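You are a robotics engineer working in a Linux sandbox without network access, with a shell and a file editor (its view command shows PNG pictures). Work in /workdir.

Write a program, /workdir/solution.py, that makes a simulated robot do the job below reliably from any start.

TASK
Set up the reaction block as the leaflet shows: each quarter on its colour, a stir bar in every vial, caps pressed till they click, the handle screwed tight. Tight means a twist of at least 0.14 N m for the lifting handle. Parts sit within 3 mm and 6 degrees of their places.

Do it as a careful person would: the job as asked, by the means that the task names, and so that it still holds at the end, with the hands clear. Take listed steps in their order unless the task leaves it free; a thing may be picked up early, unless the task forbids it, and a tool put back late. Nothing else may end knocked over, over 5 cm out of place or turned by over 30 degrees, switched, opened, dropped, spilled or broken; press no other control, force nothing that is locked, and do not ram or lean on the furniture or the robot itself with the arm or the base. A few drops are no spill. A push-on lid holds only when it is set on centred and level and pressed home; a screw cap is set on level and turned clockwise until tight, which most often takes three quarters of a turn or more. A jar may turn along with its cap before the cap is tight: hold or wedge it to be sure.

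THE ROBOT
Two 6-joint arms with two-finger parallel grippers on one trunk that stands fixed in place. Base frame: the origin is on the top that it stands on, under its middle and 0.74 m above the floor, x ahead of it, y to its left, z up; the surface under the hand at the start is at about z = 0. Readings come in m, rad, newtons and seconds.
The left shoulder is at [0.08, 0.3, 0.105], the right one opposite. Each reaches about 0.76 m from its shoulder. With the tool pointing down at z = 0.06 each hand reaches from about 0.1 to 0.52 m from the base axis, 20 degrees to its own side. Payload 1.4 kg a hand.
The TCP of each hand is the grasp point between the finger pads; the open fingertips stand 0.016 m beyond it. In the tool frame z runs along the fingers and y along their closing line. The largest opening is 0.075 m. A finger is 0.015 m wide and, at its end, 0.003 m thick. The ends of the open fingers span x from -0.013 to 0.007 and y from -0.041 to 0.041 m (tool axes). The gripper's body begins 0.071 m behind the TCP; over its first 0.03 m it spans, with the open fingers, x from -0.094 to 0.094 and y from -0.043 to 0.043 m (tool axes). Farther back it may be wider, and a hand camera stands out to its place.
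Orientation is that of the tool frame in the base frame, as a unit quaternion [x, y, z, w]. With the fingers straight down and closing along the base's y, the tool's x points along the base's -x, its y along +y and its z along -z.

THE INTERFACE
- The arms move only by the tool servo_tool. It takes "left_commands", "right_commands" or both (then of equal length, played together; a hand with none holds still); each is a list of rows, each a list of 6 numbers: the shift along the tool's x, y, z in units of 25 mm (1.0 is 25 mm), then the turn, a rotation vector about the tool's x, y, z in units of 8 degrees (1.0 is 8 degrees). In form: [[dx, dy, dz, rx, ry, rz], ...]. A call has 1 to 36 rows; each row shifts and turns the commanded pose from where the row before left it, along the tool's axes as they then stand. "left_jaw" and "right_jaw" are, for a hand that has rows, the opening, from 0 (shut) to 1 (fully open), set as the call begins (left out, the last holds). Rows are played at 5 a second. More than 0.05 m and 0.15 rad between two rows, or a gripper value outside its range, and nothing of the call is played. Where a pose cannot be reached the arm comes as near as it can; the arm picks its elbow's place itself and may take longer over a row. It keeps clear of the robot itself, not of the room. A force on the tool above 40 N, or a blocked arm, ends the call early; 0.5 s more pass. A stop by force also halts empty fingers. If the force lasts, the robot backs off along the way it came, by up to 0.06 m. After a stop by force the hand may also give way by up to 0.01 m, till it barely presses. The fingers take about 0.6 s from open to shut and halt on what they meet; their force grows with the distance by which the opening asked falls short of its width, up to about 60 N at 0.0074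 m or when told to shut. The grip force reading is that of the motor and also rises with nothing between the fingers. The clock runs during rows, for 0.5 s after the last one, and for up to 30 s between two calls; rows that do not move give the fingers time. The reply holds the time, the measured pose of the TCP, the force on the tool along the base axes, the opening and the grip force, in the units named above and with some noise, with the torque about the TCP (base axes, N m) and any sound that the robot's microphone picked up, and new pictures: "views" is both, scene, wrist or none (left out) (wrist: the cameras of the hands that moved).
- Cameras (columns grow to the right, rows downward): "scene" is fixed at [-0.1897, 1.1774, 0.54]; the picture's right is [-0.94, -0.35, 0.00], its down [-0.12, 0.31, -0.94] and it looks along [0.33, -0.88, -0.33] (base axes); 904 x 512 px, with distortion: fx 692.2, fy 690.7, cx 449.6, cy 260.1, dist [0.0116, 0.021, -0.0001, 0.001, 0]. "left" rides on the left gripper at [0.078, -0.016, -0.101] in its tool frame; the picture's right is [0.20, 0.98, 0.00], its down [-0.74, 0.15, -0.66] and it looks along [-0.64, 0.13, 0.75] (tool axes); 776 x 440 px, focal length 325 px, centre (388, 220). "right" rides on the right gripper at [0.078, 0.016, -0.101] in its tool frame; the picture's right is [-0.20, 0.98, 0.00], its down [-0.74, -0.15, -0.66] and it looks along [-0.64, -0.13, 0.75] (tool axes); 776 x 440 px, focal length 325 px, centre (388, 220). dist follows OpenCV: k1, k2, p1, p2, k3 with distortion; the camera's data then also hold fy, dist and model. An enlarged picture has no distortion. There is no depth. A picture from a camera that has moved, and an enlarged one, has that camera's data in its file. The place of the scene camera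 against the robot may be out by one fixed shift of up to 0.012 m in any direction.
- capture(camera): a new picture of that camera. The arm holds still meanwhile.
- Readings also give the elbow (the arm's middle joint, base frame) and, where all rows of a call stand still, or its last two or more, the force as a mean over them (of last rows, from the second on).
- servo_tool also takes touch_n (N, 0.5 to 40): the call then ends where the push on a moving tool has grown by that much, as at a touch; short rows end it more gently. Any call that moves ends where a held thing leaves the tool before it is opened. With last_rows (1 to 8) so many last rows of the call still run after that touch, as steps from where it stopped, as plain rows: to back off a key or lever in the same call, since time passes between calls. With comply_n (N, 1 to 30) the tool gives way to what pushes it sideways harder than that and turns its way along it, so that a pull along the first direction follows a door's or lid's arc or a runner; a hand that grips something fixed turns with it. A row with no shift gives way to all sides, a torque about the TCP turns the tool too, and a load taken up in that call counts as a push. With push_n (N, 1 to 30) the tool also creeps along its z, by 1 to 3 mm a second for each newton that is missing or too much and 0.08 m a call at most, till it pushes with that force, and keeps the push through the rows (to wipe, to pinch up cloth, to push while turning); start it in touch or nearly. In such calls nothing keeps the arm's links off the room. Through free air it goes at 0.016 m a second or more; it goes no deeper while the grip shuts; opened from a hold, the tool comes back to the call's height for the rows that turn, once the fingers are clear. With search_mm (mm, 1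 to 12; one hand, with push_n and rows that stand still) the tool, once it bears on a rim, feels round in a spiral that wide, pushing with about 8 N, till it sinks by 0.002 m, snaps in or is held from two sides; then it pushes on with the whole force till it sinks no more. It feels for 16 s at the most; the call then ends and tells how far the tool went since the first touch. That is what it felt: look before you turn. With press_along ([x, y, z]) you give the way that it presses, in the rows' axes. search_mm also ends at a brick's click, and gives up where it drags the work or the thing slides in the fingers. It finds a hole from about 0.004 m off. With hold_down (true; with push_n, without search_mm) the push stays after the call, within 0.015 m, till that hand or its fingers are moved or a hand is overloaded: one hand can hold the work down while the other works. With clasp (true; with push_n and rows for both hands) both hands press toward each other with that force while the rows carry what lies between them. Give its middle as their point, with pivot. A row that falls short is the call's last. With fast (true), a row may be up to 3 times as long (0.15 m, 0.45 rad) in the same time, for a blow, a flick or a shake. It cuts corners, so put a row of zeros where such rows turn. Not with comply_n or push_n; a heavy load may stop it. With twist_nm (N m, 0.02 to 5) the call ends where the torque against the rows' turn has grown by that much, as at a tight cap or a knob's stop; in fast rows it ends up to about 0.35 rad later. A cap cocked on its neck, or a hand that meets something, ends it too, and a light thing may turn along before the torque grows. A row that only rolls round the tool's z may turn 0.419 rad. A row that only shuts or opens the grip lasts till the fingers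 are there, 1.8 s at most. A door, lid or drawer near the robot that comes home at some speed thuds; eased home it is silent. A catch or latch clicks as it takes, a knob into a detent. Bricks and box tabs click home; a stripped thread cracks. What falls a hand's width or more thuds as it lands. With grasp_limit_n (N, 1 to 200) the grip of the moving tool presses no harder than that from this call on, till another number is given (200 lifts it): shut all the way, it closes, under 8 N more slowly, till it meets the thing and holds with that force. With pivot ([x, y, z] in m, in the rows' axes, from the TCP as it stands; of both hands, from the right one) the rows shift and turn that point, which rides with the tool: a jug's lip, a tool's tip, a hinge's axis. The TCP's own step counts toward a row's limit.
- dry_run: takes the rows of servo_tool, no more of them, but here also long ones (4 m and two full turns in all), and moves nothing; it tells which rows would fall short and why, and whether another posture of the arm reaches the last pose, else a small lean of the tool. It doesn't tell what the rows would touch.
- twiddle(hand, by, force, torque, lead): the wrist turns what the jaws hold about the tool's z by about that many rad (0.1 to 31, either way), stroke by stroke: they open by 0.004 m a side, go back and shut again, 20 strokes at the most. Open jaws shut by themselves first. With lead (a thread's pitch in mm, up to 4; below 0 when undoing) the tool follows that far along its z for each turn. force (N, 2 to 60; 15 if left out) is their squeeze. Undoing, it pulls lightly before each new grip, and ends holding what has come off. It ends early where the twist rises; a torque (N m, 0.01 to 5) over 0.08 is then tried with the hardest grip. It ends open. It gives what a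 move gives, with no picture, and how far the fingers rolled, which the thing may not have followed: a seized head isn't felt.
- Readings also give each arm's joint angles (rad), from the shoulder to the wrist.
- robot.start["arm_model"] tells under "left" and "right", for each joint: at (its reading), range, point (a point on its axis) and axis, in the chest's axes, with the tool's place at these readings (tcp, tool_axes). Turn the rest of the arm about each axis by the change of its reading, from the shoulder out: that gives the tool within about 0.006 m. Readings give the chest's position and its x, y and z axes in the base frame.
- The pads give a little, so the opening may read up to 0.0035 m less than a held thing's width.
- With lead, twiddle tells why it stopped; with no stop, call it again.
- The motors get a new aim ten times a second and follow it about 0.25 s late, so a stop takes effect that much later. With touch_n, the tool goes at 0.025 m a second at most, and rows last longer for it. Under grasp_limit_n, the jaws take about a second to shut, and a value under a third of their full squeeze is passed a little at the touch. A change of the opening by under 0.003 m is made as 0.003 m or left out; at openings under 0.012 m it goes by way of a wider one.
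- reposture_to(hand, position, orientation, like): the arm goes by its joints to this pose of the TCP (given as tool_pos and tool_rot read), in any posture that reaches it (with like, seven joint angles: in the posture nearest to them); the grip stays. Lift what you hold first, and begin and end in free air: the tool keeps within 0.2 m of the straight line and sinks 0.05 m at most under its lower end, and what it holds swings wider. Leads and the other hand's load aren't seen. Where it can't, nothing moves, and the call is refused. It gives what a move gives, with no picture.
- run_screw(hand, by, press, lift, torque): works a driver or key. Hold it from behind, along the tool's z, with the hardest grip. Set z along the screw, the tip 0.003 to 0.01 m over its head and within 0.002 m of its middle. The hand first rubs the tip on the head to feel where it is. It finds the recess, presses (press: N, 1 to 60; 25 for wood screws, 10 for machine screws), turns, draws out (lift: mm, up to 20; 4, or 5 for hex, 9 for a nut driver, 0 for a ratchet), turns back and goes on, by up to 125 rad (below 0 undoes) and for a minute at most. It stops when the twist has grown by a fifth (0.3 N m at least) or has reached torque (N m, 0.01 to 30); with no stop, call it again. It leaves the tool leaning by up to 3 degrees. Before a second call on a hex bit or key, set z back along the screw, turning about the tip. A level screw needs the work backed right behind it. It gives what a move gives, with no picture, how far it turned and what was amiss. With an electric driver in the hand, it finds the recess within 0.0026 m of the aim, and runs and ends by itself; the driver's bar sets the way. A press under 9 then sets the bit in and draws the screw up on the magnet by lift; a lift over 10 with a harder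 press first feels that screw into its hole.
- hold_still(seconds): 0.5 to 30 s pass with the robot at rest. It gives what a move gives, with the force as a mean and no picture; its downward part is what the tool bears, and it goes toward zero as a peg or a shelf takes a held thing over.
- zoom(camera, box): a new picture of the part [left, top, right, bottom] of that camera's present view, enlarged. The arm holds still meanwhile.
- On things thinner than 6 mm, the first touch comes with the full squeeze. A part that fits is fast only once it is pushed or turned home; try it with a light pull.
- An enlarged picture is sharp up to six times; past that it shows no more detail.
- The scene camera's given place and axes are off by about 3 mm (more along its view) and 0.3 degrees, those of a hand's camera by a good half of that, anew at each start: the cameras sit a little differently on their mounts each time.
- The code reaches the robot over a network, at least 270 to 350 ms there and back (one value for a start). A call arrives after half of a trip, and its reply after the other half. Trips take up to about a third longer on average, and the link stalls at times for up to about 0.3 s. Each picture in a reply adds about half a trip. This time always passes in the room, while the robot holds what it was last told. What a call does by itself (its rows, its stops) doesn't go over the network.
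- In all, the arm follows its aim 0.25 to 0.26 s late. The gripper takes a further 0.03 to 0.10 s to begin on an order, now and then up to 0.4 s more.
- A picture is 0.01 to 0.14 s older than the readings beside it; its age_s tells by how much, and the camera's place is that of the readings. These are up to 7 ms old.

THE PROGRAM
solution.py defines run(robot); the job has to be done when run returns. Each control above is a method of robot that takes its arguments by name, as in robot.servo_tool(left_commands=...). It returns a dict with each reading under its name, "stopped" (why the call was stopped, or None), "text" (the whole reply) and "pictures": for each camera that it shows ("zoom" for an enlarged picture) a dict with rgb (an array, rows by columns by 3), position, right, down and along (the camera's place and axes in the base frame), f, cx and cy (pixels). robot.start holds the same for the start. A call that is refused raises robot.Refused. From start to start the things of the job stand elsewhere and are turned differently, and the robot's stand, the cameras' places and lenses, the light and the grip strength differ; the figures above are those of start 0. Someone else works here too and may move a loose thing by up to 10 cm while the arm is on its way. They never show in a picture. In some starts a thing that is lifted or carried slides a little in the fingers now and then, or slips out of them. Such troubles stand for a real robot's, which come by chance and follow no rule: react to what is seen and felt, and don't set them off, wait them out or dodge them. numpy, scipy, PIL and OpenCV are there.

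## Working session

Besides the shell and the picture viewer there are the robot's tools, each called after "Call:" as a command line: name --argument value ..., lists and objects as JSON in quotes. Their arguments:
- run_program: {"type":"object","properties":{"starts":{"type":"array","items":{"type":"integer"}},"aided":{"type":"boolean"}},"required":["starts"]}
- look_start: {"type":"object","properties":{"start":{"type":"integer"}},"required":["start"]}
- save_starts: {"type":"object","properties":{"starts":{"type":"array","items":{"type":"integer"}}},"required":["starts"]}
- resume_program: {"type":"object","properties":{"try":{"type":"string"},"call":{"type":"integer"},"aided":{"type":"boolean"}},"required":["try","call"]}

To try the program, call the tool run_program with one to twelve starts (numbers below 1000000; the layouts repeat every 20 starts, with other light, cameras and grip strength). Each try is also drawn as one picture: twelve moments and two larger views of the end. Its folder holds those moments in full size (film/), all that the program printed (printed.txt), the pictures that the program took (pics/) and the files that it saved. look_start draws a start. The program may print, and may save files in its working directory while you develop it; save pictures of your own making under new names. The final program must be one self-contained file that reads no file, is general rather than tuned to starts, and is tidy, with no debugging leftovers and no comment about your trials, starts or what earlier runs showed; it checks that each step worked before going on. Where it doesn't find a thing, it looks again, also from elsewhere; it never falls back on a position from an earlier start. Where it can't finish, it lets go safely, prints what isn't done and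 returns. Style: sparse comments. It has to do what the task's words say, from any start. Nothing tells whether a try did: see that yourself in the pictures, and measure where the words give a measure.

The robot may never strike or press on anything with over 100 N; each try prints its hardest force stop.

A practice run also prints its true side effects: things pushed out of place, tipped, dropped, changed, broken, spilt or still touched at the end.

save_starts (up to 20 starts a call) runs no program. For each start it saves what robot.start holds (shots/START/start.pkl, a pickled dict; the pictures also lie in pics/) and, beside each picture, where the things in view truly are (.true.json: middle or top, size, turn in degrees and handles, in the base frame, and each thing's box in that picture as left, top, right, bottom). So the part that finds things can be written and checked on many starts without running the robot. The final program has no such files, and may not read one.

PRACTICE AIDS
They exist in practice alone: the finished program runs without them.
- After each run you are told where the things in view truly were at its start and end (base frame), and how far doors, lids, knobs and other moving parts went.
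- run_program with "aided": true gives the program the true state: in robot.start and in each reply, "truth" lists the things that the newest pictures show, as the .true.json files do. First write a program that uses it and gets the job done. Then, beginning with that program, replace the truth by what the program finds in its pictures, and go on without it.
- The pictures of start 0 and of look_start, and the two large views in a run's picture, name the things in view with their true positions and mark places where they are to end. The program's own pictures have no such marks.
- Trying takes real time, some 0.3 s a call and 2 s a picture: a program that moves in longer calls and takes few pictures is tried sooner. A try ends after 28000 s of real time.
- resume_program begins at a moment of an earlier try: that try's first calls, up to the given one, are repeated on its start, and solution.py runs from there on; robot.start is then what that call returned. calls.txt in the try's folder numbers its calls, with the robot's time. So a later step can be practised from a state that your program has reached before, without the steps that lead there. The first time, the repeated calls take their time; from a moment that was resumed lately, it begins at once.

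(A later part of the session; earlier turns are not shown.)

Call:
run_program --starts '[0,1,2,3,4,5,6,7,8,9]' --aided true

```text
start 0: the program ran to its end; ended at 1374 s after 680 calls; force stops 0; side effects: none; picture: runs/013_start0/film.png
truly, at the start (base frame, m): round stirrer middle [0.219, 0.023, 0.059], turned -89.0 degrees; insulating ring middle [0.378, 0.38, 0.019], turned 174.0 degrees; red quarter block middle [0.366, 0.207, 0.023], turned -11.0 degrees; glass vial middle [0.391, -0.124, 0.037], turned -117.0 degrees; yellow quarter block middle [0.186, 0.416, 0.023], turned -96.0 degrees; glass vial middle [0.199, -0.431, 0.031], turned -9.0 degrees; green quarter block middle [0.19, 0.19, 0.023], turned -90.0 degrees; glass vial middle [0.291, -0.43, 0.031], turned 143.0 degrees; blue quarter block middle [0.243, 0.304, 0.023], turned -95.0 degrees; glass vial middle [0.232, -0.351, 0.037], turned -89.0 degrees; temperature probe middle [0.264, 0.159, 0.056], turned -90.0 degrees; vial cap middle [0.224, -0.166, 0.012], turned 123.0 degrees; vial cap middle [0.135, -0.245, 0.011], turned -152.0 degrees; lifting handle middle [0.265, 0.23, 0.043], turned -90.0 degrees; block board middle [0.27, 0.28, 0.018], turned -90.0 degrees; vial board middle [0.27, -0.24, 0.007], turned -90.0 degrees
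truly, at the end (base frame, m): round stirrer middle [0.219, 0.023, 0.059], turned -89.0 degrees; insulating ring middle [0.241, 0.023, 0.08], turned 104.0 degrees; red quarter block middle [0.273, -0.008, 0.089], turned -89.0 degrees; glass vial middle [0.268, 0.05, 0.108], turned 119.0 degrees; short stir bar middle [0.268, 0.051, 0.084], turned 160.0 degrees; yellow quarter block middle [0.272, 0.055, 0.089], turned 1.0 degrees; glass vial middle [0.215, 0.048, 0.108], turned -34.0 degrees; short stir bar middle [0.235, 0.057, 0.11], turned -76.0 degrees; green quarter block middle [0.21, 0.053, 0.089], turned 91.0 degrees; glass vial middle [0.216, -0.004, 0.108], turned -141.0 degrees; short stir bar middle [0.215, 0.048, 0.084], turned 98.0 degrees; blue quarter block middle [0.21, -0.009, 0.089], turned -179.0 degrees; glass vial middle [0.268, -0.002, 0.108], turned -24.0 degrees; short stir bar middle [0.267, -0.003, 0.084], turned -156.0 degrees; temperature probe middle [0.251, -0.029, 0.127], turned -84.0 degrees; vial cap middle [0.268, 0.05, 0.137], turned 176.0 degrees

start 1: the program ran to its end; ended at 1336 s after 660 calls; force stops 0; side effects: none; picture: runs/013_start1/film.png
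truly, at the start (base frame, m): round stirrer middle [0.326, 0.12, 0.059], turned -90.0 degrees; insulating ring middle [0.418, 0.448, 0.02], turned -90.0 degrees; red quarter block middle [0.46, 0.307, 0.023], turned 116.0 degrees; short stir bar middle [0.285, -0.035, 0.018], turned -90.0 degrees; yellow quarter block middle [0.252, 0.521, 0.023], turned 159.0 degrees; glass vial middle [0.245, -0.225, 0.037], turned 119.0 degrees; short stir bar middle [0.285, -0.105, 0.018], turned -90.0 degrees; green quarter block middle [0.225, 0.25, 0.021], turned -170.0 degrees; glass vial middle [0.199, -0.128, 0.013], turned -86.0 degrees; blue quarter block middle [0.251, 0.374, 0.023], turned 15.0 degrees; glass vial middle [0.489, -0.195, 0.037], turned 44.0 degrees; temperature probe middle [0.364, 0.26, 0.056], turned -90.0 degrees; vial cap middle [0.354, -0.303, 0.009], turned -133.0 degrees; vial cap middle [0.29, -0.293, 0.011], turned -73.0 degrees; vial cap middle [0.421, -0.245, 0.012], turned 130.0 degrees; lifting handle middle [0.383, 0.304, 0.043], turned 45.0 degrees
truly, at the end (base frame, m): round stirrer middle [0.326, 0.121, 0.059], turned -90.0 degrees; insulating ring middle [0.349, 0.121, 0.08], turned -138.0 degrees; red quarter block middle [0.38, 0.09, 0.089], turned -91.0 degrees; glass vial middle [0.376, 0.146, 0.108], turned -177.0 degrees; yellow quarter block middle [0.381, 0.152, 0.089], turned -1.0 degrees; glass vial middle [0.321, 0.147, 0.108], turned 149.0 degrees; green quarter block middle [0.316, 0.153, 0.089], turned 91.0 degrees; glass vial middle [0.199, -0.128, 0.013], turned -86.0 degrees; short stir bar middle [0.285, -0.175, 0.018], turned -90.0 degrees; blue quarter block middle [0.317, 0.09, 0.089], turned -180.0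 degrees; glass vial middle [0.375, 0.094, 0.108], turned 64.0 degrees; temperature probe middle [0.359, 0.068, 0.127], turned -135.0 degrees; vial cap middle [0.376, 0.146, 0.137], turned -102.0 degrees; vial cap middle [0.321, 0.147, 0.137], turned -28.0 degrees; vial cap middle [0.29, -0.293, 0.011], turned -73.0 degrees; vial cap middle [0.375, 0.094, 0.137], turned -66.0 degrees

start 2: the program ran to its end; ended at 1360 s after 679 calls; force stops 5, the hardest at 47 N; side effects: none; picture: runs/013_start2/film.png
truly, at the start (base frame, m): round stirrer middle [0.316, 0.126, 0.059], turned -95.0 degrees; insulating ring middle [0.472, 0.501, 0.019], turned 93.0 degrees; red quarter block middle [0.44, 0.31, 0.023], turned -59.0 degrees; glass vial middle [0.496, -0.034, 0.037], turned 28.0 degrees; short stir bar middle [0.285, -0.035, 0.018], turned -90.0 degrees; yellow quarter block middle [0.247, 0.504, 0.023], turned 71.0 degrees; glass vial middle [0.397, -0.249, 0.037], turned 140.0 degrees; short stir bar middle [0.285, -0.105, 0.018], turned -90.0 degrees; green quarter block middle [0.29, 0.29, 0.023], turned -90.0 degrees; glass vial middle [0.365, -0.329, 0.031], turned 0.0 degrees; short stir bar middle [0.285, -0.175, 0.018], turned -90.0 degrees; blue quarter block middle [0.285, 0.385, 0.023], turned -90.0 degrees; glass vial middle [0.479, -0.324, 0.031], turned 72.0 degrees; short stir bar middle [0.285, -0.245, 0.018], turned -90.0 degrees; temperature probe middle [0.364, 0.259, 0.056], turned -90.0 degrees; vial cap middle [0.357, -0.002, 0.012], turned -107.0 degrees
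truly, at the end (base frame, m): round stirrer middle [0.209, -0.161, 0.07], turned 155.0 degrees; insulating ring middle [0.177, -0.211, 0.114], turned -85.0 degrees; red quarter block middle [0.16, -0.195, 0.104], turned 155.0 degrees; glass vial middle [0.214, -0.213, 0.121], turned -58.0 degrees; yellow quarter block middle [0.216, -0.221, 0.102], turned -115.0 degrees; glass vial middle [0.267, 0.175, 0.013], turned 177.0 degrees; green quarter block middle [0.242, -0.165, 0.099], turned -25.0 degrees; glass vial middle [0.231, 0.071, 0.013], turned 168.0 degrees; blue quarter block middle [0.186, -0.139, 0.101], turned 65.0 degrees; glass vial middle [0.279, -0.118, 0.088], turned 129.0 degrees; short stir bar middle [0.21, -0.335, 0.018], turned -85.0 degrees; temperature probe middle [0.271, 0.007, 0.005], turned 178.0 degrees; vial cap middle [0.38, -0.143, 0.012], turned -177.0 degrees; lifting handle middle [0.203, -0.178, 0.155], turned 102.0 degrees; red coupling middle [0.247, -0.424, 0.014], turned -88.0 degrees; blue coupling middle [0.251, -0.471, 0.014], turned -89.0 degrees

start 3: the program ran to its end; ended at 1202 s after 606 calls; force stops 0; side effects: none; picture: runs/013_start3/film.png
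truly, at the start (base frame, m): round stirrer middle [0.267, 0.069, 0.059], turned -91.0 degrees; insulating ring middle [0.38, 0.422, 0.02], turned -23.0 degrees; red quarter block middle [0.4, 0.25, 0.023], turned -90.0 degrees; glass vial middle [0.144, -0.072, 0.013], turned 95.0 degrees; short stir bar middle [0.236, -0.079, 0.018], turned -91.0 degrees; yellow quarter block middle [0.235, 0.43, 0.023], turned -90.0 degrees; glass vial middle [0.281, -0.324, 0.037], turned 167.0 degrees; short stir bar middle [0.234, -0.149, 0.018], turned -91.0 degrees; green quarter block middle [0.24, 0.24, 0.023], turned -90.0 degrees; glass vial middle [0.429, -0.375, 0.013], turned 1.0 degrees; blue quarter block middle [0.235, 0.335, 0.023], turned -90.0 degrees; glass vial middle [0.307, -0.138, 0.037], turned 18.0 degrees; short stir bar middle [0.231, -0.289, 0.018], turned -91.0 degrees; temperature probe middle [0.314, 0.209, 0.056], turned -90.0 degrees; vial cap middle [0.347, -0.073, 0.012], turned 50.0 degrees; vial cap middle [0.267, -0.275, 0.012], turned 78.0 degrees
truly, at the end (base frame, m): round stirrer middle [0.267, 0.069, 0.059], turned -91.0 degrees; insulating ring middle [0.29, 0.069, 0.08], turned -92.0 degrees; red quarter block middle [0.321, 0.037, 0.089], turned -91.0 degrees; glass vial middle [0.144, -0.072, 0.013], turned 95.0 degrees; short stir bar middle [0.236, -0.079, 0.018], turned -91.0 degrees; yellow quarter block middle [0.321, 0.099, 0.089], turned -1.0 degrees; glass vial middle [0.264, 0.094, 0.108], turned 111.0 degrees; short stir bar middle [0.319, 0.095, 0.084], turned 147.0 degrees; green quarter block middle [0.259, 0.1, 0.089], turned 89.0 degrees; glass vial middle [0.316, 0.042, 0.108], turned 164.0 degrees; short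 stir bar middle [0.265, 0.092, 0.084], turned 91.0 degrees; blue quarter block middle [0.257, 0.038, 0.092], turned -180.0 degrees; glass vial middle [0.316, 0.093, 0.108], turned -84.0 degrees; short stir bar middle [0.315, 0.043, 0.084], turned -159.0 degrees; temperature probe middle [0.299, 0.016, 0.127], turned -123.0 degrees; vial cap middle [0.316, 0.093, 0.137], turned -74.0 degrees

start 4: the program ran to its end; ended at 1510 s after 774 calls; force stops 1, the hardest at 40 N; side effects: none; picture: runs/013_start4/film.png
truly, at the start (base frame, m): round stirrer middle [0.329, 0.02, 0.059], turned -90.0 degrees; insulating ring middle [0.428, 0.385, 0.02], turned -85.0 degrees; red quarter block middle [0.471, 0.212, 0.023], turned 9.0 degrees; glass vial middle [0.55, -0.282, 0.013], turned 83.0 degrees; yellow quarter block middle [0.256, 0.428, 0.023], turned -141.0 degrees; glass vial middle [0.387, -0.346, 0.037], turned 53.0 degrees; green quarter block middle [0.247, 0.168, 0.023], turned -82.0 degrees; glass vial middle [0.481, -0.324, 0.037], turned -95.0 degrees; blue quarter block middle [0.282, 0.326, 0.023], turned -50.0 degrees; glass vial middle [0.499, -0.416, 0.031], turned -143.0 degrees; temperature probe middle [0.373, 0.156, 0.056], turned -90.0 degrees; vial cap middle [0.353, -0.112, 0.012], turned 140.0 degrees; vial cap middle [0.415, -0.24, 0.012], turned -148.0 degrees; vial cap middle [0.345, -0.271, 0.012], turned -177.0 degrees; vial cap middle [0.374, -0.432, 0.006], turned -65.0 degrees; lifting handle middle [0.374, 0.226, 0.043], turned -90.0 degrees
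truly, at the end (base frame, m): round stirrer middle [0.33, 0.02, 0.059], turned -90.0 degrees; insulating ring middle [0.351, 0.019, 0.08], turned -134.0 degrees; red quarter block middle [0.383, -0.013, 0.089], turned -90.0 degrees; glass vial middle [0.55, -0.282, 0.013], turned 83.0 degrees; yellow quarter block middle [0.384, 0.05, 0.089], turned 0.0 degrees; glass vial middle [0.377, -0.007, 0.108], turned -111.0 degrees; green quarter block middle [0.201, 0.219, 0.017], turned 5.0 degrees; glass vial middle [0.379, 0.045, 0.108], turned 72.0 degrees; short stir bar middle [0.366, 0.022, 0.11], turned 139.0 degrees; blue quarter block middle [0.32, -0.012, 0.089], turned 179.0 degrees; glass vial middle [0.325, -0.006, 0.108], turned -88.0 degrees; temperature probe middle [0.36, -0.034, 0.127], turned -103.0 degrees; vial cap middle [0.378, 0.044, 0.138], turned 11.0 degrees; vial cap middle [0.325, -0.006, 0.137], turned -113.0 degrees; vial cap middle [0.377, -0.007, 0.137], turned 28.0 degrees; vial cap middle [0.374, -0.432, 0.006], turned -65.0 degrees

start 5: the program ran to its end; ended at 2604 s after 1437 calls; force stops 1, the hardest at 50 N; side effects: none; picture: runs/013_start5/film.png
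truly, at the start (base frame, m): round stirrer middle [0.326, 0.02, 0.059], turned -90.0 degrees; insulating ring middle [0.492, 0.364, 0.02], turned 111.0 degrees; red quarter block middle [0.448, 0.209, 0.023], turned -89.0 degrees; glass vial middle [0.541, -0.236, 0.013], turned 99.0 degrees; yellow quarter block middle [0.249, 0.412, 0.023], turned -168.0 degrees; glass vial middle [0.341, -0.275, 0.037], turned -146.0 degrees; short stir bar middle [0.285, -0.205, 0.018], turned -90.0 degrees; green quarter block middle [0.246, 0.185, 0.023], turned -137.0 degrees; glass vial middle [0.386, -0.432, 0.031], turned -1.0 degrees; short stir bar middle [0.285, -0.275, 0.018], turned -90.0 degrees; blue quarter block middle [0.256, 0.308, 0.023], turned 34.0 degrees; glass vial middle [0.253, -0.288, 0.037], turned 102.0 degrees; short stir bar middle [0.285, -0.345, 0.018], turned -90.0 degrees; temperature probe middle [0.363, 0.167, 0.056], turned -89.0 degrees; vial cap middle [0.357, -0.093, 0.012], turned 83.0 degrees; vial cap middle [0.245, -0.2, 0.012], turned 96.0 degrees
truly, at the end (base frame, m): round stirrer middle [0.328, -0.067, 0.059], turned -90.0 degrees; insulating ring middle [0.35, -0.066, 0.08], turned 61.0 degrees; red quarter block middle [0.382, -0.099, 0.089], turned -90.0 degrees; glass vial middle [0.323, -0.041, 0.108], turned 69.0 degrees; short stir bar middle [0.32, -0.201, 0.01], turned -88.0 degrees; yellow quarter block middle [0.382, -0.035, 0.089], turned 0.0 degrees; glass vial middle [0.376, -0.039, 0.108], turned -105.0 degrees; short stir bar middle [0.32, -0.27, 0.01], turned -86.0 degrees; green quarter block middle [0.318, -0.035, 0.089], turned 90.0 degrees; glass vial middle [0.325, -0.094, 0.108], turned 126.0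 degrees; short stir bar middle [0.322, -0.339, 0.01], turned -88.0 degrees; blue quarter block middle [0.319, -0.1, 0.089], turned -179.0 degrees; glass vial middle [0.377, -0.093, 0.108], turned 127.0 degrees; short stir bar middle [0.324, -0.411, 0.01], turned -86.0 degrees; temperature probe middle [0.362, -0.119, 0.127], turned -122.0 degrees; vial cap middle [0.388, -0.191, 0.012], turned 75.0 degrees
FAILED

start 6: the program ran to its end; ended at 1400 s after 753 calls; force stops 0; side effects: none; picture: runs/013_start6/film.png
truly, at the start (base frame, m): round stirrer middle [0.311, 0.081, 0.059], turned -88.0 degrees; insulating ring middle [0.472, 0.438, 0.019], turned 61.0 degrees; red quarter block middle [0.45, 0.25, 0.023], turned -90.0 degrees; glass vial middle [0.458, -0.066, 0.037], turned -88.0 degrees; yellow quarter block middle [0.285, 0.43, 0.023], turned -90.0 degrees; glass vial middle [0.26, -0.284, 0.037], turned -40.0 degrees; short stir bar middle [0.291, -0.143, 0.018], turned -88.0 degrees; green quarter block middle [0.29, 0.24, 0.023], turned -90.0 degrees; glass vial middle [0.253, -0.358, 0.031], turned -45.0 degrees; short stir bar middle [0.294, -0.213, 0.018], turned -88.0 degrees; blue quarter block middle [0.285, 0.335, 0.023], turned -90.0 degrees; glass vial middle [0.391, -0.266, 0.037], turned 121.0 degrees; short stir bar middle [0.297, -0.283, 0.018], turned -88.0 degrees; temperature probe middle [0.364, 0.209, 0.056], turned -90.0 degrees; vial cap middle [0.39, -0.151, 0.012], turned 91.0 degrees; vial cap middle [0.323, -0.368, 0.006], turned 162.0 degrees
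truly, at the end (base frame, m): round stirrer middle [0.311, 0.081, 0.059], turned -88.0 degrees; insulating ring middle [0.333, 0.082, 0.08], turned 14.0 degrees; red quarter block middle [0.365, 0.052, 0.089], turned -88.0 degrees; glass vial middle [0.359, 0.108, 0.108], turned -160.0 degrees; short stir bar middle [0.308, 0.106, 0.084], turned -139.0 degrees; yellow quarter block middle [0.363, 0.114, 0.089], turned 2.0 degrees; glass vial middle [0.36, 0.057, 0.108], turned 131.0 degrees; short stir bar middle [0.359, 0.11, 0.084], turned 173.0 degrees; green quarter block middle [0.301, 0.113, 0.089], turned 91.0 degrees; glass vial middle [0.307, 0.107, 0.108], turned -111.0 degrees; short stir bar middle [0.512, 0.056, 0.004], turned 51.0 degrees; blue quarter block middle [0.303, 0.05, 0.089], turned -178.0 degrees; glass vial middle [0.308, 0.056, 0.108], turned 166.0 degrees; short stir bar middle [0.304, 0.06, 0.084], turned -139.0 degrees; temperature probe middle [0.344, 0.029, 0.127], turned -76.0 degrees; vial cap middle [0.359, 0.108, 0.137], turned 20.0 degrees

start 7: the program ran to its end; ended at 1417 s after 715 calls; force stops 0; side effects: none; picture: runs/013_start7/film.png
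truly, at the start (base frame, m): round stirrer middle [0.31, 0.121, 0.059], turned -98.0 degrees; insulating ring middle [0.463, 0.47, 0.02], turned 156.0 degrees; red quarter block middle [0.45, 0.303, 0.023], turned 52.0 degrees; glass vial middle [0.445, -0.034, 0.037], turned -90.0 degrees; short stir bar middle [0.275, -0.034, 0.018], turned -90.0 degrees; yellow quarter block middle [0.242, 0.499, 0.023], turned 166.0 degrees; glass vial middle [0.404, -0.128, 0.037], turned -169.0 degrees; short stir bar middle [0.276, -0.104, 0.018], turned -90.0 degrees; green quarter block middle [0.29, 0.29, 0.023], turned -90.0 degrees; glass vial middle [0.448, -0.317, 0.031], turned 3.0 degrees; blue quarter block middle [0.248, 0.387, 0.023], turned -145.0 degrees; glass vial middle [0.358, -0.152, 0.037], turned 78.0 degrees; temperature probe middle [0.364, 0.259, 0.056], turned -90.0 degrees; vial cap middle [0.372, -0.021, 0.012], turned 34.0 degrees; vial cap middle [0.48, -0.165, 0.012], turned 50.0 degrees; vial cap middle [0.337, -0.281, 0.012], turned -22.0 degrees
truly, at the end (base frame, m): round stirrer middle [0.31, 0.121, 0.059], turned -98.0 degrees; insulating ring middle [0.333, 0.118, 0.08], turned 97.0 degrees; red quarter block middle [0.359, 0.083, 0.089], turned -98.0 degrees; glass vial middle [0.363, 0.14, 0.108], turned 151.0 degrees; yellow quarter block middle [0.369, 0.145, 0.089], turned -8.0 degrees; glass vial middle [0.354, 0.089, 0.108], turned -153.0 degrees; green quarter block middle [0.306, 0.153, 0.089], turned 82.0 degrees; glass vial middle [0.303, 0.096, 0.108], turned 37.0 degrees; blue quarter block middle [0.297, 0.092, 0.089], turned 173.0 degrees; glass vial middle [0.31, 0.147, 0.108], turned 109.0 degrees; temperature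 probe middle [0.334, 0.065, 0.127], turned -104.0 degrees; vial cap middle [0.363, 0.14, 0.137], turned -72.0 degrees; vial cap middle [0.354, 0.089, 0.137], turned 126.0 degrees; vial cap middle [0.31, 0.147, 0.137], turned 65.0 degrees; vial cap middle [0.304, 0.096, 0.138], turned -24.0 degrees; lifting handle middle [0.332, 0.118, 0.144], turned -117.0 degrees

start 8: the program ran to its end; ended at 1382 s after 684 calls; force stops 0; side effects: none; picture: runs/013_start8/film.png
truly, at the start (base frame, m): round stirrer middle [0.321, 0.116, 0.059], turned -87.0 degrees; insulating ring middle [0.408, 0.531, 0.02], turned 89.0 degrees; red quarter block middle [0.431, 0.307, 0.023], turned 85.0 degrees; glass vial middle [0.498, -0.03, 0.037], turned -98.0 degrees; short stir bar middle [0.285, -0.035, 0.018], turned -90.0 degrees; yellow quarter block middle [0.237, 0.511, 0.023], turned 11.0 degrees; glass vial middle [0.486, -0.091, 0.037], turned 115.0 degrees; green quarter block middle [0.29, 0.29, 0.023], turned -90.0 degrees; glass vial middle [0.254, -0.331, 0.031], turned 158.0 degrees; blue quarter block middle [0.285, 0.385, 0.023], turned -90.0 degrees; glass vial middle [0.319, -0.284, 0.037], turned 115.0 degrees; short stir bar middle [0.285, -0.245, 0.018], turned -90.0 degrees; temperature probe middle [0.364, 0.259, 0.056], turned -90.0 degrees; vial cap middle [0.462, -0.32, 0.006], turned 52.0 degrees; vial cap middle [0.375, -0.187, 0.012], turned -146.0 degrees; vial cap middle [0.389, -0.298, 0.01], turned -162.0 degrees
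truly, at the end (base frame, m): round stirrer middle [0.321, 0.116, 0.059], turned -87.0 degrees; insulating ring middle [0.343, 0.118, 0.08], turned 21.0 degrees; red quarter block middle [0.376, 0.088, 0.089], turned -87.0 degrees; glass vial middle [0.315, 0.142, 0.108], turned -111.0 degrees; short stir bar middle [0.22, 0.322, 0.004], turned 6.0 degrees; yellow quarter block middle [0.372, 0.15, 0.089], turned 3.0 degrees; glass vial middle [0.368, 0.144, 0.108], turned 55.0 degrees; short stir bar middle [0.37, 0.147, 0.084], turned 167.0 degrees; green quarter block middle [0.31, 0.147, 0.089], turned 93.0 degrees; glass vial middle [0.37, 0.092, 0.108], turned -130.0 degrees; blue quarter block middle [0.313, 0.084, 0.089], turned -176.0 degrees; glass vial middle [0.318, 0.089, 0.108], turned 161.0 degrees; short stir bar middle [0.516, 0.017, 0.004], turned 33.0 degrees; temperature probe middle [0.354, 0.066, 0.127], turned -82.0 degrees; vial cap middle [0.368, 0.144, 0.138], turned -54.0 degrees; vial cap middle [0.462, -0.32, 0.006], turned 52.0 degrees

start 9: the program ran to its end; ended at 1594 s after 834 calls; force stops 0; side effects: none; picture: runs/013_start9/film.png
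truly, at the start (base frame, m): round stirrer middle [0.326, 0.12, 0.059], turned -90.0 degrees; insulating ring middle [0.475, 0.436, 0.02], turned 89.0 degrees; red quarter block middle [0.452, 0.296, 0.023], turned -124.0 degrees; glass vial middle [0.484, -0.046, 0.037], turned 30.0 degrees; yellow quarter block middle [0.252, 0.504, 0.023], turned 179.0 degrees; glass vial middle [0.475, -0.146, 0.037], turned 119.0 degrees; short stir bar middle [0.285, -0.105, 0.018], turned -90.0 degrees; green quarter block middle [0.236, 0.263, 0.023], turned 60.0 degrees; short stir bar middle [0.285, -0.175, 0.018], turned -90.0 degrees; blue quarter block middle [0.257, 0.41, 0.023], turned 15.0 degrees; glass vial middle [0.477, -0.213, 0.037], turned 92.0 degrees; short stir bar middle [0.285, -0.245, 0.018], turned -90.0 degrees; temperature probe middle [0.353, 0.252, 0.056], turned -87.0 degrees; vial cap middle [0.36, -0.205, 0.012], turned -56.0 degrees; vial cap middle [0.416, -0.324, 0.006], turned 177.0 degrees; vial cap middle [0.319, -0.295, 0.011], turned 70.0 degrees
truly, at the end (base frame, m): round stirrer middle [0.326, 0.12, 0.059], turned -90.0 degrees; insulating ring middle [0.348, 0.12, 0.08], turned 38.0 degrees; red quarter block middle [0.379, 0.089, 0.089], turned -90.0 degrees; glass vial middle [0.375, 0.146, 0.108], turned -34.0 degrees; yellow quarter block middle [0.38, 0.151, 0.089], turned -1.0 degrees; glass vial middle [0.321, 0.147, 0.108], turned 140.0 degrees; green quarter block middle [0.316, 0.152, 0.089], turned 90.0 degrees; glass vial middle [0.321, 0.092, 0.108], turned -37.0 degrees; blue quarter block middle [0.317, 0.088, 0.089], turned -180.0 degrees; glass vial middle [0.373, 0.095, 0.108], turned -95.0 degrees; short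 stir bar middle [0.285, -0.245, 0.018], turned -90.0 degrees; temperature probe middle [0.349, 0.088, 0.11], turned -142.0 degrees; vial cap middle [0.373, 0.095, 0.137], turned 29.0 degrees; vial cap middle [0.321, 0.147, 0.137], turned -98.0 degrees; vial cap middle [0.319, -0.295, 0.011], turned 70.0 degrees; lifting handle middle [0.348, 0.12, 0.143], turned -77.0 degrees
FAILED
```

```bash
cd /workdir; for s in 0 1 2 3 4 5 6 7 8 9; do echo "== $s"; grep -E "TROUBLE|GIVEUP|LOST|TRUTH|SLID|STOPPED|follow holder|Error|DONE|HEARD" runs/013_start$s/log.txt | cut -c1-170 | awk '{print}' | head -${N:-34}; done
```

```text
== 0
[118 263 cpu25] SLID? [0.557 0.462 0.438 0.44  0.444 0.416 0.362 0.348 0.205 0.088]
[125 272 cpu26] SLID? [0.569 0.463 0.445 0.429 0.484 0.423 0.377 0.18  0.36  0.112]
[128 275 cpu27] SLID? [0.574 0.489 0.487 0.461 0.454 0.416 0.412 0.152 0.22  0.089]
[130 277 cpu27] SLID? [0.585 0.52  0.466 0.497 0.405 0.445 0.446 0.17  0.272 0.148]
[272 644 cpu35] STOPPED stopped in row 10 (left hand): the torque grew by the amount asked; the commanded pose is now the measured one
[276 652 cpu35] STOPPED stopped in row 3 (left hand): the torque grew by the amount asked; the commanded pose is now the measured one
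[379 854 cpu63] SLID? [0.564 0.857 0.47  0.42  0.339 0.378 0.318 0.321 0.339 0.339]
[495 1064 cpu83] SLID? [0.517 0.545 0.542 0.524 0.564 0.45  0.536 0.435 0.483 0.377]
[499 1070 cpu84] SLID? [0.281 0.441 0.405 0.378 0.29  0.46  0.438 0.374 0.416 0.309]
[503 1076 cpu85] SLID? [0.351 0.638 0.12  0.464 0.07  0.64  0.028 0.581 0.003 0.561]
[505 1080 cpu86] SLID? [0.407 0.52  0.444 0.399 0.439 0.462 0.414 0.444 0.353 0.42 ]
[509 1085 cpu87] SLID? [0.326 0.386 0.242 0.476 0.095 0.331 0.317 0.443 0.284 0.366]
[546 1154 cpu92] HEARD snap
[563 1183 cpu94] TROUBLE the grip failed
[593 1228 cpu97] HEARD snap
[627 1282 cpu100] HEARD snap
[642 1302 cpu101] TROUBLE the grip failed
[645 1307 cpu103] TROUBLE the arm fell short
[646 1310 cpu105] TROUBLE the arm fell short
[647 1312 cpu106] TROUBLE the arm fell short
[648 1315 cpu108] TROUBLE the arm fell short
[649 1318 cpu109] TROUBLE the arm fell short
[650 1320 cpu111] TROUBLE the arm fell short
[651 1323 cpu113] TROUBLE the arm fell short
[651 1323 cpu113] GIVEUP caps the arm fell short
[652 1329 cpu114] TROUBLE the arm fell short
[680 1374 cpu117] DONE
== 1
[65 172 cpu22] STOPPED stopped in row 5 (left hand): the held thing left the tool; the commanded pose is now the measured one
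[65 172 cpu22] TROUBLE a part slipped out of the fingers
[65 172 cpu22] LOST Ring [430.25  441.09   46.524]
[68 175 cpu22] TRUTH ([0.41, 0.445, 0.02], 0)
[210 404 cpu32] TROUBLE a part did not come to rest in its seat
[210 404 cpu34] GIVEUP quarters a part is out of reach
[279 650 cpu36] STOPPED stopped in row 9 (left hand): the torque grew by the amount asked; the commanded pose is now the measured one
[283 658 cpu36] STOPPED stopped in row 3 (left hand): the torque grew by the amount asked; the commanded pose is now the measured one
[390 863 cpu60] SLID? [0.591 0.443 0.685 0.366 0.45  0.664 0.414 0.636 0.323 0.601]
[431 926 cpu66] SLID? [0.344 0.51  0.661 0.663 0.664 0.596 0.636 0.57  0.566 0.539]
[460 978 cpu69] SLID? [0.589 0.487 0.41  0.702 0.465 0.41  0.404 0.357 0.167 0.339]
[462 982 cpu70] SLID? [0.303 0.382 0.378 0.379 0.352 0.382 0.357 0.342 0.646 0.289]
[466 994 cpu71] SLID? [0.129 0.515 0.154 0.496 0.126 0.504 0.072 0.489 0.045 0.366]
[471 1002 cpu73] follow holder 2.0764 0.6259 [ -1.055   4.862   0.     -0.165 -14.239   9.973]
[471 1002 cpu73] TROUBLE the place is out of reach with this grip
[471 1002 cpu73] TROUBLE the place is out of reach with this grip
[471 1002 cpu73] TROUBLE the place is out of reach with this grip
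[471 1002 cpu73] TROUBLE the place is out of reach with this grip
[471 1002 cpu73] TROUBLE the place is out of reach with this grip
[471 1002 cpu73] TROUBLE the place is out of reach with this grip
[471 1002 cpu73] TROUBLE the place is out of reach with this grip
[471 1002 cpu73] TROUBLE the place is out of reach with this grip
[471 1002 cpu73] GIVEUP stir bars the place is out of reach with this grip
[504 1073 cpu79] HEARD snap
[537 1133 cpu84] TROUBLE a part was not where it had been
[566 1180 cpu88] HEARD snap
[619 1271 cpu94] HEARD snap
[660 1336 cpu97] DONE
== 2
[65 181 cpu22] STOPPED stopped in row 5 (left hand): the held thing left the tool; the commanded pose is now the measured one
[65 181 cpu22] TROUBLE a part slipped out of the fingers
[65 181 cpu22] LOST Ring [441.081 514.073  52.531]
[68 184 cpu22] TRUTH ([0.468, 0.496, 0.019], 4)
[104 234 cpu25] TROUBLE a part was not where it had been
[280 647 cpu33] STOPPED stopped in row 25 (left hand): the torque grew by the amount asked; the commanded pose is now the measured one
[284 656 cpu33] STOPPED stopped in row 3 (left hand): the torque grew by the amount asked; the commanded pose is now the measured one
[295 671 cpu35] TROUBLE a part did not come to rest in its seat
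[327 734 cpu36] GIVEUP lifting handle a part was not found
[357 789 cpu47] TROUBLE a part did not go in 0.0279
[369 804 cpu48] TROUBLE a part did not go in 0.0285
[379 817 cpu49] TROUBLE a part did not go in 0.027
[379 817 cpu49] TROUBLE a part did not go in
[411 871 cpu54] TROUBLE a part did not go in 0.0295
[421 884 cpu54] TROUBLE a part did not go in 0.0286
[433 900 cpu55] TROUBLE a part did not go in 0.0302
[433 900 cpu55] TROUBLE a part did not go in
[451 932 cpu62] follow holder 2.3916 0.6728 [  -5.466 -103.901    0.      -5.231   -7.244 -884.755]
[458 944 cpu63] SLID? [0.577 0.484 0.445 0.445 0.284 0.239 0.212 0.203 0.115 0.162]
[463 949 cpu64] SLID? [0.598 0.499 0.47  0.263 0.356 0.335 0.257 0.261 0.108 0.153]
[491 1007 cpu77] follow holder 1.2222 0.4964 [ -4.434  -0.369   0.      0.     -0.    -25.582]
[497 1015 cpu78] follow holder 1.3889 0.4919 [-6.605 -1.852  0.    -0.     0.     6.389]
[503 1023 cpu80] follow holder 1.5098 0.5165 [ -3.974  -1.34    0.      0.     -0.    -11.94 ]
[503 1023 cpu80] TROUBLE the holder was not where it had been
[504 1030 cpu80] TROUBLE the arm fell short
[505 1032 cpu80] STOPPED stopped in row 5 (right hand): the force on the tool passed its limit at 42 N (the readings are from after the stop); the commanded pose is now t
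[505 1032 cpu80] TROUBLE the arm fell short
[506 1034 cpu81] TROUBLE the arm fell short
[507 1037 cpu81] STOPPED stopped in row 7 (right hand): the arm was blocked (hand on something outside); the commanded pose is now the measured one
[507 1037 cpu81] TROUBLE the arm fell short
[508 1040 cpu81] TROUBLE the arm fell short
[509 1043 cpu81] STOPPED stopped in row 8 (right hand): the force on the tool passed its limit at 43 N (the readings are from after the stop); the commanded pose is now t
[509 1043 cpu81] TROUBLE the arm fell short
[510 1046 cpu82] TROUBLE the arm fell short
== 3
[130 260 cpu26] SLID? [0.576 0.47  0.511 0.447 0.491 0.195 0.244 0.189 0.199 0.101]
[173 321 cpu29] TROUBLE a part did not come to rest in its seat
[173 321 cpu30] GIVEUP quarters a part is out of reach
[270 606 cpu36] STOPPED stopped in row 26 (left hand): the torque grew by the amount asked; the commanded pose is now the measured one
[274 615 cpu36] STOPPED stopped in row 3 (left hand): the torque grew by the amount asked; the commanded pose is now the measured one
[439 928 cpu73] SLID? [0.541 0.438 0.45  0.706 0.528 0.513 0.46  0.586 0.301 0.461]
[487 1010 cpu80] HEARD snap
[523 1071 cpu85] TROUBLE a part did not go in 0.0071
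[543 1102 cpu87] TROUBLE a part did not come to rest in its seat
[543 1102 cpu89] GIVEUP caps a part is out of reach
[574 1151 cpu92] HEARD snap
[606 1202 cpu95] DONE
== 4
[94 218 cpu25] STOPPED stopped in row 6 (left hand): the held thing left the tool; the commanded pose is now the measured one
[94 218 cpu25] TROUBLE a part slipped out of the fingers
[94 218 cpu25] LOST Quarter [399.257 335.157  57.323]
[97 222 cpu26] TRUTH ([0.445, 0.285, 0.023], 0)
[135 283 cpu28] STOPPED stopped in row 23 (left hand): the held thing left the tool; the commanded pose is now the measured one
[135 283 cpu28] TROUBLE a part slipped out of the fingers
[135 283 cpu28] LOST Quarter [284.352  72.385 155.804]
[140 289 cpu28] TRUTH ([0.201, 0.219, 0.017], 180)
[172 354 cpu30] GIVEUP quarters a part was not found
[195 394 cpu32] SLID? [0.597 0.46  0.463 0.456 0.728 0.338 0.653 0.267 0.629 0.273]
[202 406 cpu32] STOPPED stopped in row 3 (left hand): the force on the tool passed its limit at 40 N (the readings are from after the stop); the commanded pose is now the
[308 703 cpu36] STOPPED stopped in row 19 (left hand): the torque grew by the amount asked; the commanded pose is now the measured one
[312 712 cpu36] STOPPED stopped in row 3 (left hand): the torque grew by the amount asked; the commanded pose is now the measured one
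[337 755 cpu42] SLID? [0.596 0.732 0.591 0.517 0.682 0.451 0.694 0.568 0.429 0.258]
[339 758 cpu43] SLID? [0.53  0.565 0.56  0.609 0.52  0.582 0.496 0.465 0.328 0.369]
[351 780 cpu44] TROUBLE a part did not go in 0.0174
[360 788 cpu45] SLID? [0.514 0.57  0.59  0.604 0.516 0.573 0.494 0.507 0.394 0.333]
[372 810 cpu45] TROUBLE a part did not go in 0.0241
[376 814 cpu46] SLID? [0.507 0.427 0.437 0.491 0.413 0.419 0.458 0.365 0.315 0.295]
[379 818 cpu47] SLID? [0.571 0.48  0.466 0.508 0.429 0.453 0.392 0.353 0.431 0.337]
[380 818 cpu47] SLID? [0.577 0.482 0.424 0.526 0.465 0.436 0.414 0.327 0.422 0.295]
[387 839 cpu48] TROUBLE a part did not go in 0.024
[387 839 cpu48] TROUBLE a part did not go in
[389 845 cpu49] SLID? [0.25  0.188 0.207 0.211 0.362 0.102 0.254 0.067 0.238 0.088]
[408 882 cpu52] TROUBLE the grip failed
[417 901 cpu55] TROUBLE the grip failed
[430 923 cpu58] TROUBLE the robot refused: row 15 steps farther than a row can; nothing moved
[567 1166 cpu80] SLID? [0.577 0.708 0.631 0.676 0.648 0.625 0.591 0.657 0.592 0.17 ]
[605 1226 cpu84] SLID? [0.268 0.438 0.373 0.442 0.5   0.416 0.657 0.439 0.623 0.281]
[660 1323 cpu91] TROUBLE a part did not go in 0.0084
[676 1349 cpu92] STOPPED stopped in row 27 (left hand): the arm was blocked (forearm on something outside); the commanded pose is now the measured one
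[676 1349 cpu92] TROUBLE the arm fell short
[676 1349 cpu94] GIVEUP caps a part is out of reach
[707 1407 cpu97] HEARD snap
== 5
[254 449 cpu33] TROUBLE a part did not go in 0.0112
[307 668 cpu34] STOPPED stopped in row 8 (left hand): the torque grew by the amount asked; the commanded pose is now the measured one
[311 675 cpu34] STOPPED stopped in row 3 (left hand): the torque grew by the amount asked; the commanded pose is now the measured one
[322 691 cpu36] TROUBLE a part did not come to rest in its seat
[345 733 cpu37] TROUBLE the arm fell short
[373 788 cpu38] TROUBLE the arm fell short
[397 833 cpu39] TROUBLE the arm fell short
[421 881 cpu40] TROUBLE the arm fell short
[445 929 cpu41] TROUBLE the arm fell short
[469 977 cpu42] TROUBLE the arm fell short
[493 1024 cpu43] TROUBLE the arm fell short
[493 1024 cpu43] GIVEUP lifting handle the arm fell short
[505 1050 cpu52] TROUBLE the grip failed
[521 1076 cpu57] SLID? [0.295 0.262 0.23  0.222 0.216 0.212 0.141 0.228 0.124 0.147]
[525 1082 cpu58] SLID? [0.302 0.236 0.257 0.161 0.232 0.254 0.239 0.227 0.082 0.167]
[529 1086 cpu59] SLID? [0.345 0.304 0.229 0.266 0.226 0.279 0.182 0.261 0.188 0.155]
[532 1090 cpu60] SLID? [0.377 0.307 0.263 0.273 0.242 0.27  0.175 0.156 0.063 0.146]
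[547 1122 cpu69] TROUBLE a part was not where it had been
[560 1142 cpu73] follow holder 1.6667 0.4742 [  4.212 -87.294   0.      2.518 -16.601  12.388]
[574 1165 cpu74] TROUBLE a part did not go in 0.0171
[587 1183 cpu75] TROUBLE a part did not go in 0.0291
[587 1183 cpu75] TROUBLE a part did not go in
[618 1231 cpu79] TROUBLE a part did not go in 0.03
[628 1244 cpu80] TROUBLE a part did not go in 0.0299
[639 1259 cpu80] TROUBLE a part did not go in 0.0293
[639 1259 cpu80] TROUBLE a part did not go in
[673 1310 cpu84] TROUBLE a part did not go in 0.03
[689 1330 cpu85] TROUBLE a part did not go in 0.0292
[699 1343 cpu86] TROUBLE a part did not go in 0.0285
[699 1343 cpu86] TROUBLE a part did not go in
[718 1377 cpu90] TROUBLE the arm fell short
[719 1380 cpu90] TROUBLE the arm fell short
[751 1427 cpu94] TROUBLE a part did not go in 0.0301
[764 1443 cpu95] TROUBLE a part did not go in 0.028
== 6
[207 382 cpu32] SLID? [0.599 0.457 0.427 0.504 0.313 0.47  0.198 0.431 0.277 0.242]
[215 392 cpu33] SLID? [0.583 0.393 0.343 0.361 0.412 0.395 0.305 0.234 0.182 0.234]
[222 406 cpu33] TROUBLE a part did not go in 0.0184
[223 408 cpu33] TROUBLE the arm fell short
[224 412 cpu33] TROUBLE the arm fell short
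[226 414 cpu34] SLID? [0.284 0.636 0.621 0.615 0.305 0.578 0.233 0.225 0.162 0.173]
[272 479 cpu38] SLID? [0.571 0.492 0.48  0.482 0.473 0.42  0.514 0.417 0.504 0.182]
[319 676 cpu39] STOPPED stopped in row 9 (left hand): the torque grew by the amount asked; the commanded pose is now the measured one
[323 683 cpu39] STOPPED stopped in row 3 (left hand): the torque grew by the amount asked; the commanded pose is now the measured one
[491 978 cpu80] SLID? [0.41  0.568 0.611 0.573 0.307 0.524 0.574 0.484 0.495 0.365]
[543 1066 cpu88] SLID? [0.521 0.31  0.668 0.68  0.602 0.628 0.631 0.652 0.596 0.207]
[545 1069 cpu88] SLID? [0.35  0.473 0.445 0.453 0.423 0.378 0.387 0.424 0.326 0.371]
[548 1073 cpu89] SLID? [0.446 0.409 0.345 0.381 0.396 0.337 0.369 0.334 0.319 0.322]
[549 1073 cpu90] SLID? [0.467 0.408 0.353 0.376 0.374 0.339 0.356 0.331 0.315 0.315]
[556 1083 cpu90] HEARD thud
[592 1153 cpu97] HEARD snap
[622 1201 cpu100] HEARD snap
[651 1249 cpu103] TROUBLE a part did not go in 0.0078
[674 1282 cpu105] STOPPED stopped in row 30 (right hand): the arm was blocked (forearm on something outside); the commanded pose is now the measured one
[674 1282 cpu105] TROUBLE the arm fell short
[674 1282 cpu107] GIVEUP caps a part is out of reach
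[708 1332 cpu110] HEARD snap
[753 1400 cpu115] DONE
== 7
[67 186 cpu23] SLID? [0.345 0.922 0.311 0.374 0.244 0.297 0.149 0.238 0.156 0.151]
[199 398 cpu31] SLID? [0.555 0.486 0.409 0.468 0.37  0.393 0.264 0.38  0.289 0.175]
[201 401 cpu32] SLID? [0.59  0.506 0.382 0.495 0.375 0.356 0.299 0.353 0.28  0.152]
[246 592 cpu32] STOPPED stopped in row 3 (left hand): the torque grew by the amount asked; the commanded pose is now the measured one
[250 598 cpu32] STOPPED stopped in row 3 (left hand): the torque grew by the amount asked; the commanded pose is now the measured one
[390 857 cpu64] SLID? [0.567 0.765 0.622 0.808 0.723 0.723 0.695 0.764 0.66  0.66 ]
[420 905 cpu68] TROUBLE the grip failed
[440 946 cpu71] SLID? [0.47  0.609 0.57  0.57  0.458 0.553 0.597 0.495 0.413 0.498]
[501 1053 cpu80] SLID? [0.58  0.692 0.737 0.666 0.535 0.71  0.521 0.525 0.534 0.515]
[510 1064 cpu81] HEARD thud
[539 1120 cpu89] HEARD snap
[566 1173 cpu94] TROUBLE a part was not where it had been
[594 1214 cpu97] HEARD snap
[626 1265 cpu100] HEARD snap
[639 1287 cpu101] TROUBLE the grip failed
[674 1348 cpu104] STOPPED stopped in row 22 (right hand): the arm was blocked (forearm on something outside); the commanded pose is now the measured one
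[674 1348 cpu104] TROUBLE the arm fell short
[674 1348 cpu106] GIVEUP caps a part is out of reach
[680 1364 cpu107] TROUBLE a part had shifted
[715 1417 cpu110] DONE
== 8
[86 206 cpu24] TROUBLE a part was not where it had been
[248 592 cpu32] STOPPED stopped in row 25 (left hand): the torque grew by the amount asked; the commanded pose is now the measured one
[252 602 cpu32] STOPPED stopped in row 3 (left hand): the torque grew by the amount asked; the commanded pose is now the measured one
[305 696 cpu47] SLID? [0.426 0.767 0.47  0.399 0.33  0.263 0.363 0.351 0.265 0.277]
[389 855 cpu63] SLID? [0.587 0.529 0.552 0.551 0.49  0.594 0.499 0.567 0.424 0.46 ]
[415 897 cpu68] SLID? [0.379 0.415 0.312 0.396 0.293 0.358 0.305 0.347 0.145 0.312]
[418 903 cpu69] SLID? [0.335 0.506 0.494 0.449 0.38  0.383 0.393 0.274 0.41  0.476]
[433 921 cpu70] HEARD thud
[448 955 cpu73] SLID? [0.522 0.843 0.826 0.828 0.801 0.768 0.692 0.745 0.753 0.7  ]
[457 967 cpu75] SLID? [0.372 0.471 0.393 0.426 0.426 0.49  0.391 0.387 0.44  0.408]
[461 974 cpu75] SLID? [0.329 0.433 0.486 0.422 0.388 0.434 0.35  0.156 0.292 0.579]
[484 1021 cpu78] SLID? [0.516 0.498 0.417 0.484 0.66  0.438 0.656 0.351 0.287 0.289]
[489 1029 cpu79] SLID? [0.4   0.514 0.5   0.51  0.476 0.443 0.356 0.416 0.398 0.428]
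[493 1037 cpu80] SLID? [0.319 0.504 0.465 0.475 0.454 0.403 0.402 0.433 0.41  0.375]
[497 1046 cpu81] SLID? [0.367 0.54  0.516 0.528 0.371 0.519 0.514 0.331 0.498 0.368]
[501 1053 cpu82] SLID? [0.495 0.417 0.477 0.408 0.446 0.401 0.529 0.653 0.511 0.662]
[508 1068 cpu82] HEARD thud
[543 1140 cpu90] TROUBLE the arm fell short
[543 1140 cpu91] GIVEUP caps a part is out of reach
[583 1213 cpu96] STOPPED stopped in row 30 (right hand): the arm was blocked (forearm on something outside); the commanded pose is now the measured one
[583 1213 cpu96] TROUBLE the arm fell short
[583 1213 cpu97] GIVEUP caps a part is out of reach
[614 1269 cpu101] HEARD snap
[650 1324 cpu105] HEARD snap
[684 1382 cpu108] DONE
== 9
[121 244 cpu25] TROUBLE the grip failed
[193 354 cpu30] STOPPED stopped in row 9 (left hand): the held thing left the tool; the commanded pose is now the measured one
[193 354 cpu30] TROUBLE a part slipped out of the fingers
[193 354 cpu30] LOST Quarter [311.889 307.522 112.67 ]
[196 357 cpu31] TRUTH ([0.3, 0.339, 0.023], 0)
[297 646 cpu37] STOPPED stopped in row 10 (left hand): the torque grew by the amount asked; the commanded pose is now the measured one
[301 654 cpu37] STOPPED stopped in row 3 (left hand): the torque grew by the amount asked; the commanded pose is now the measured one
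[316 684 cpu43] TROUBLE the grip failed
[420 876 cpu75] SLID? [0.533 0.408 0.402 0.369 0.256 0.371 0.169 0.139 0.09  0.059]
[456 940 cpu79] TROUBLE a part did not come to rest in its seat
[456 940 cpu90] GIVEUP vials a part is out of reach
[476 989 cpu95] SLID? [0.585 0.706 0.685 0.685 0.664 0.664 0.636 0.636 0.601 0.601]
[509 1038 cpu99] TROUBLE the grip failed
[522 1068 cpu102] SLID? [0.521 0.824 0.803 0.729 0.782 0.708 0.754 0.695 0.719 0.66 ]
[536 1090 cpu103] STOPPED stopped in row 3 (left hand): the arm was blocked (hand on something outside); the commanded pose is now the measured one
[563 1138 cpu106] SLID? [0.299 0.557 0.455 0.554 0.547 0.299 0.53  0.508 0.422 0.389]
[568 1146 cpu107] SLID? [0.585 0.661 0.643 0.634 0.53  0.585 0.522 0.524 0.48  0.522]
[601 1202 cpu110] TROUBLE the grip failed
[610 1217 cpu113] TROUBLE the grip failed
[640 1278 cpu117] TROUBLE the grip failed
[649 1292 cpu117] TROUBLE the grip failed
[658 1305 cpu120] TROUBLE the robot refused: row 1 steps farther than a row can; nothing moved
[659 1305 cpu123] TROUBLE the robot refused: row 1 steps farther than a row can; nothing moved
[660 1305 cpu126] TROUBLE the robot refused: row 1 steps farther than a row can; nothing moved
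[660 1305 cpu126] GIVEUP caps the robot refused: row 1 steps farther than a row can; nothing moved
[661 1316 cpu127] TROUBLE the arm fell short
[670 1333 cpu129] TROUBLE the arm fell short
[707 1387 cpu133] TROUBLE a part did not go in 0.0077
[720 1403 cpu134] HEARD snap
[727 1420 cpu137] TROUBLE the arm fell short
[749 1464 cpu141] TROUBLE the arm fell short
[773 1499 cpu143] TROUBLE a part did not go in 0.0072
[784 1515 cpu144] TROUBLE a part did not go in 0.0062
[804 1538 cpu145] HEARD snap
```

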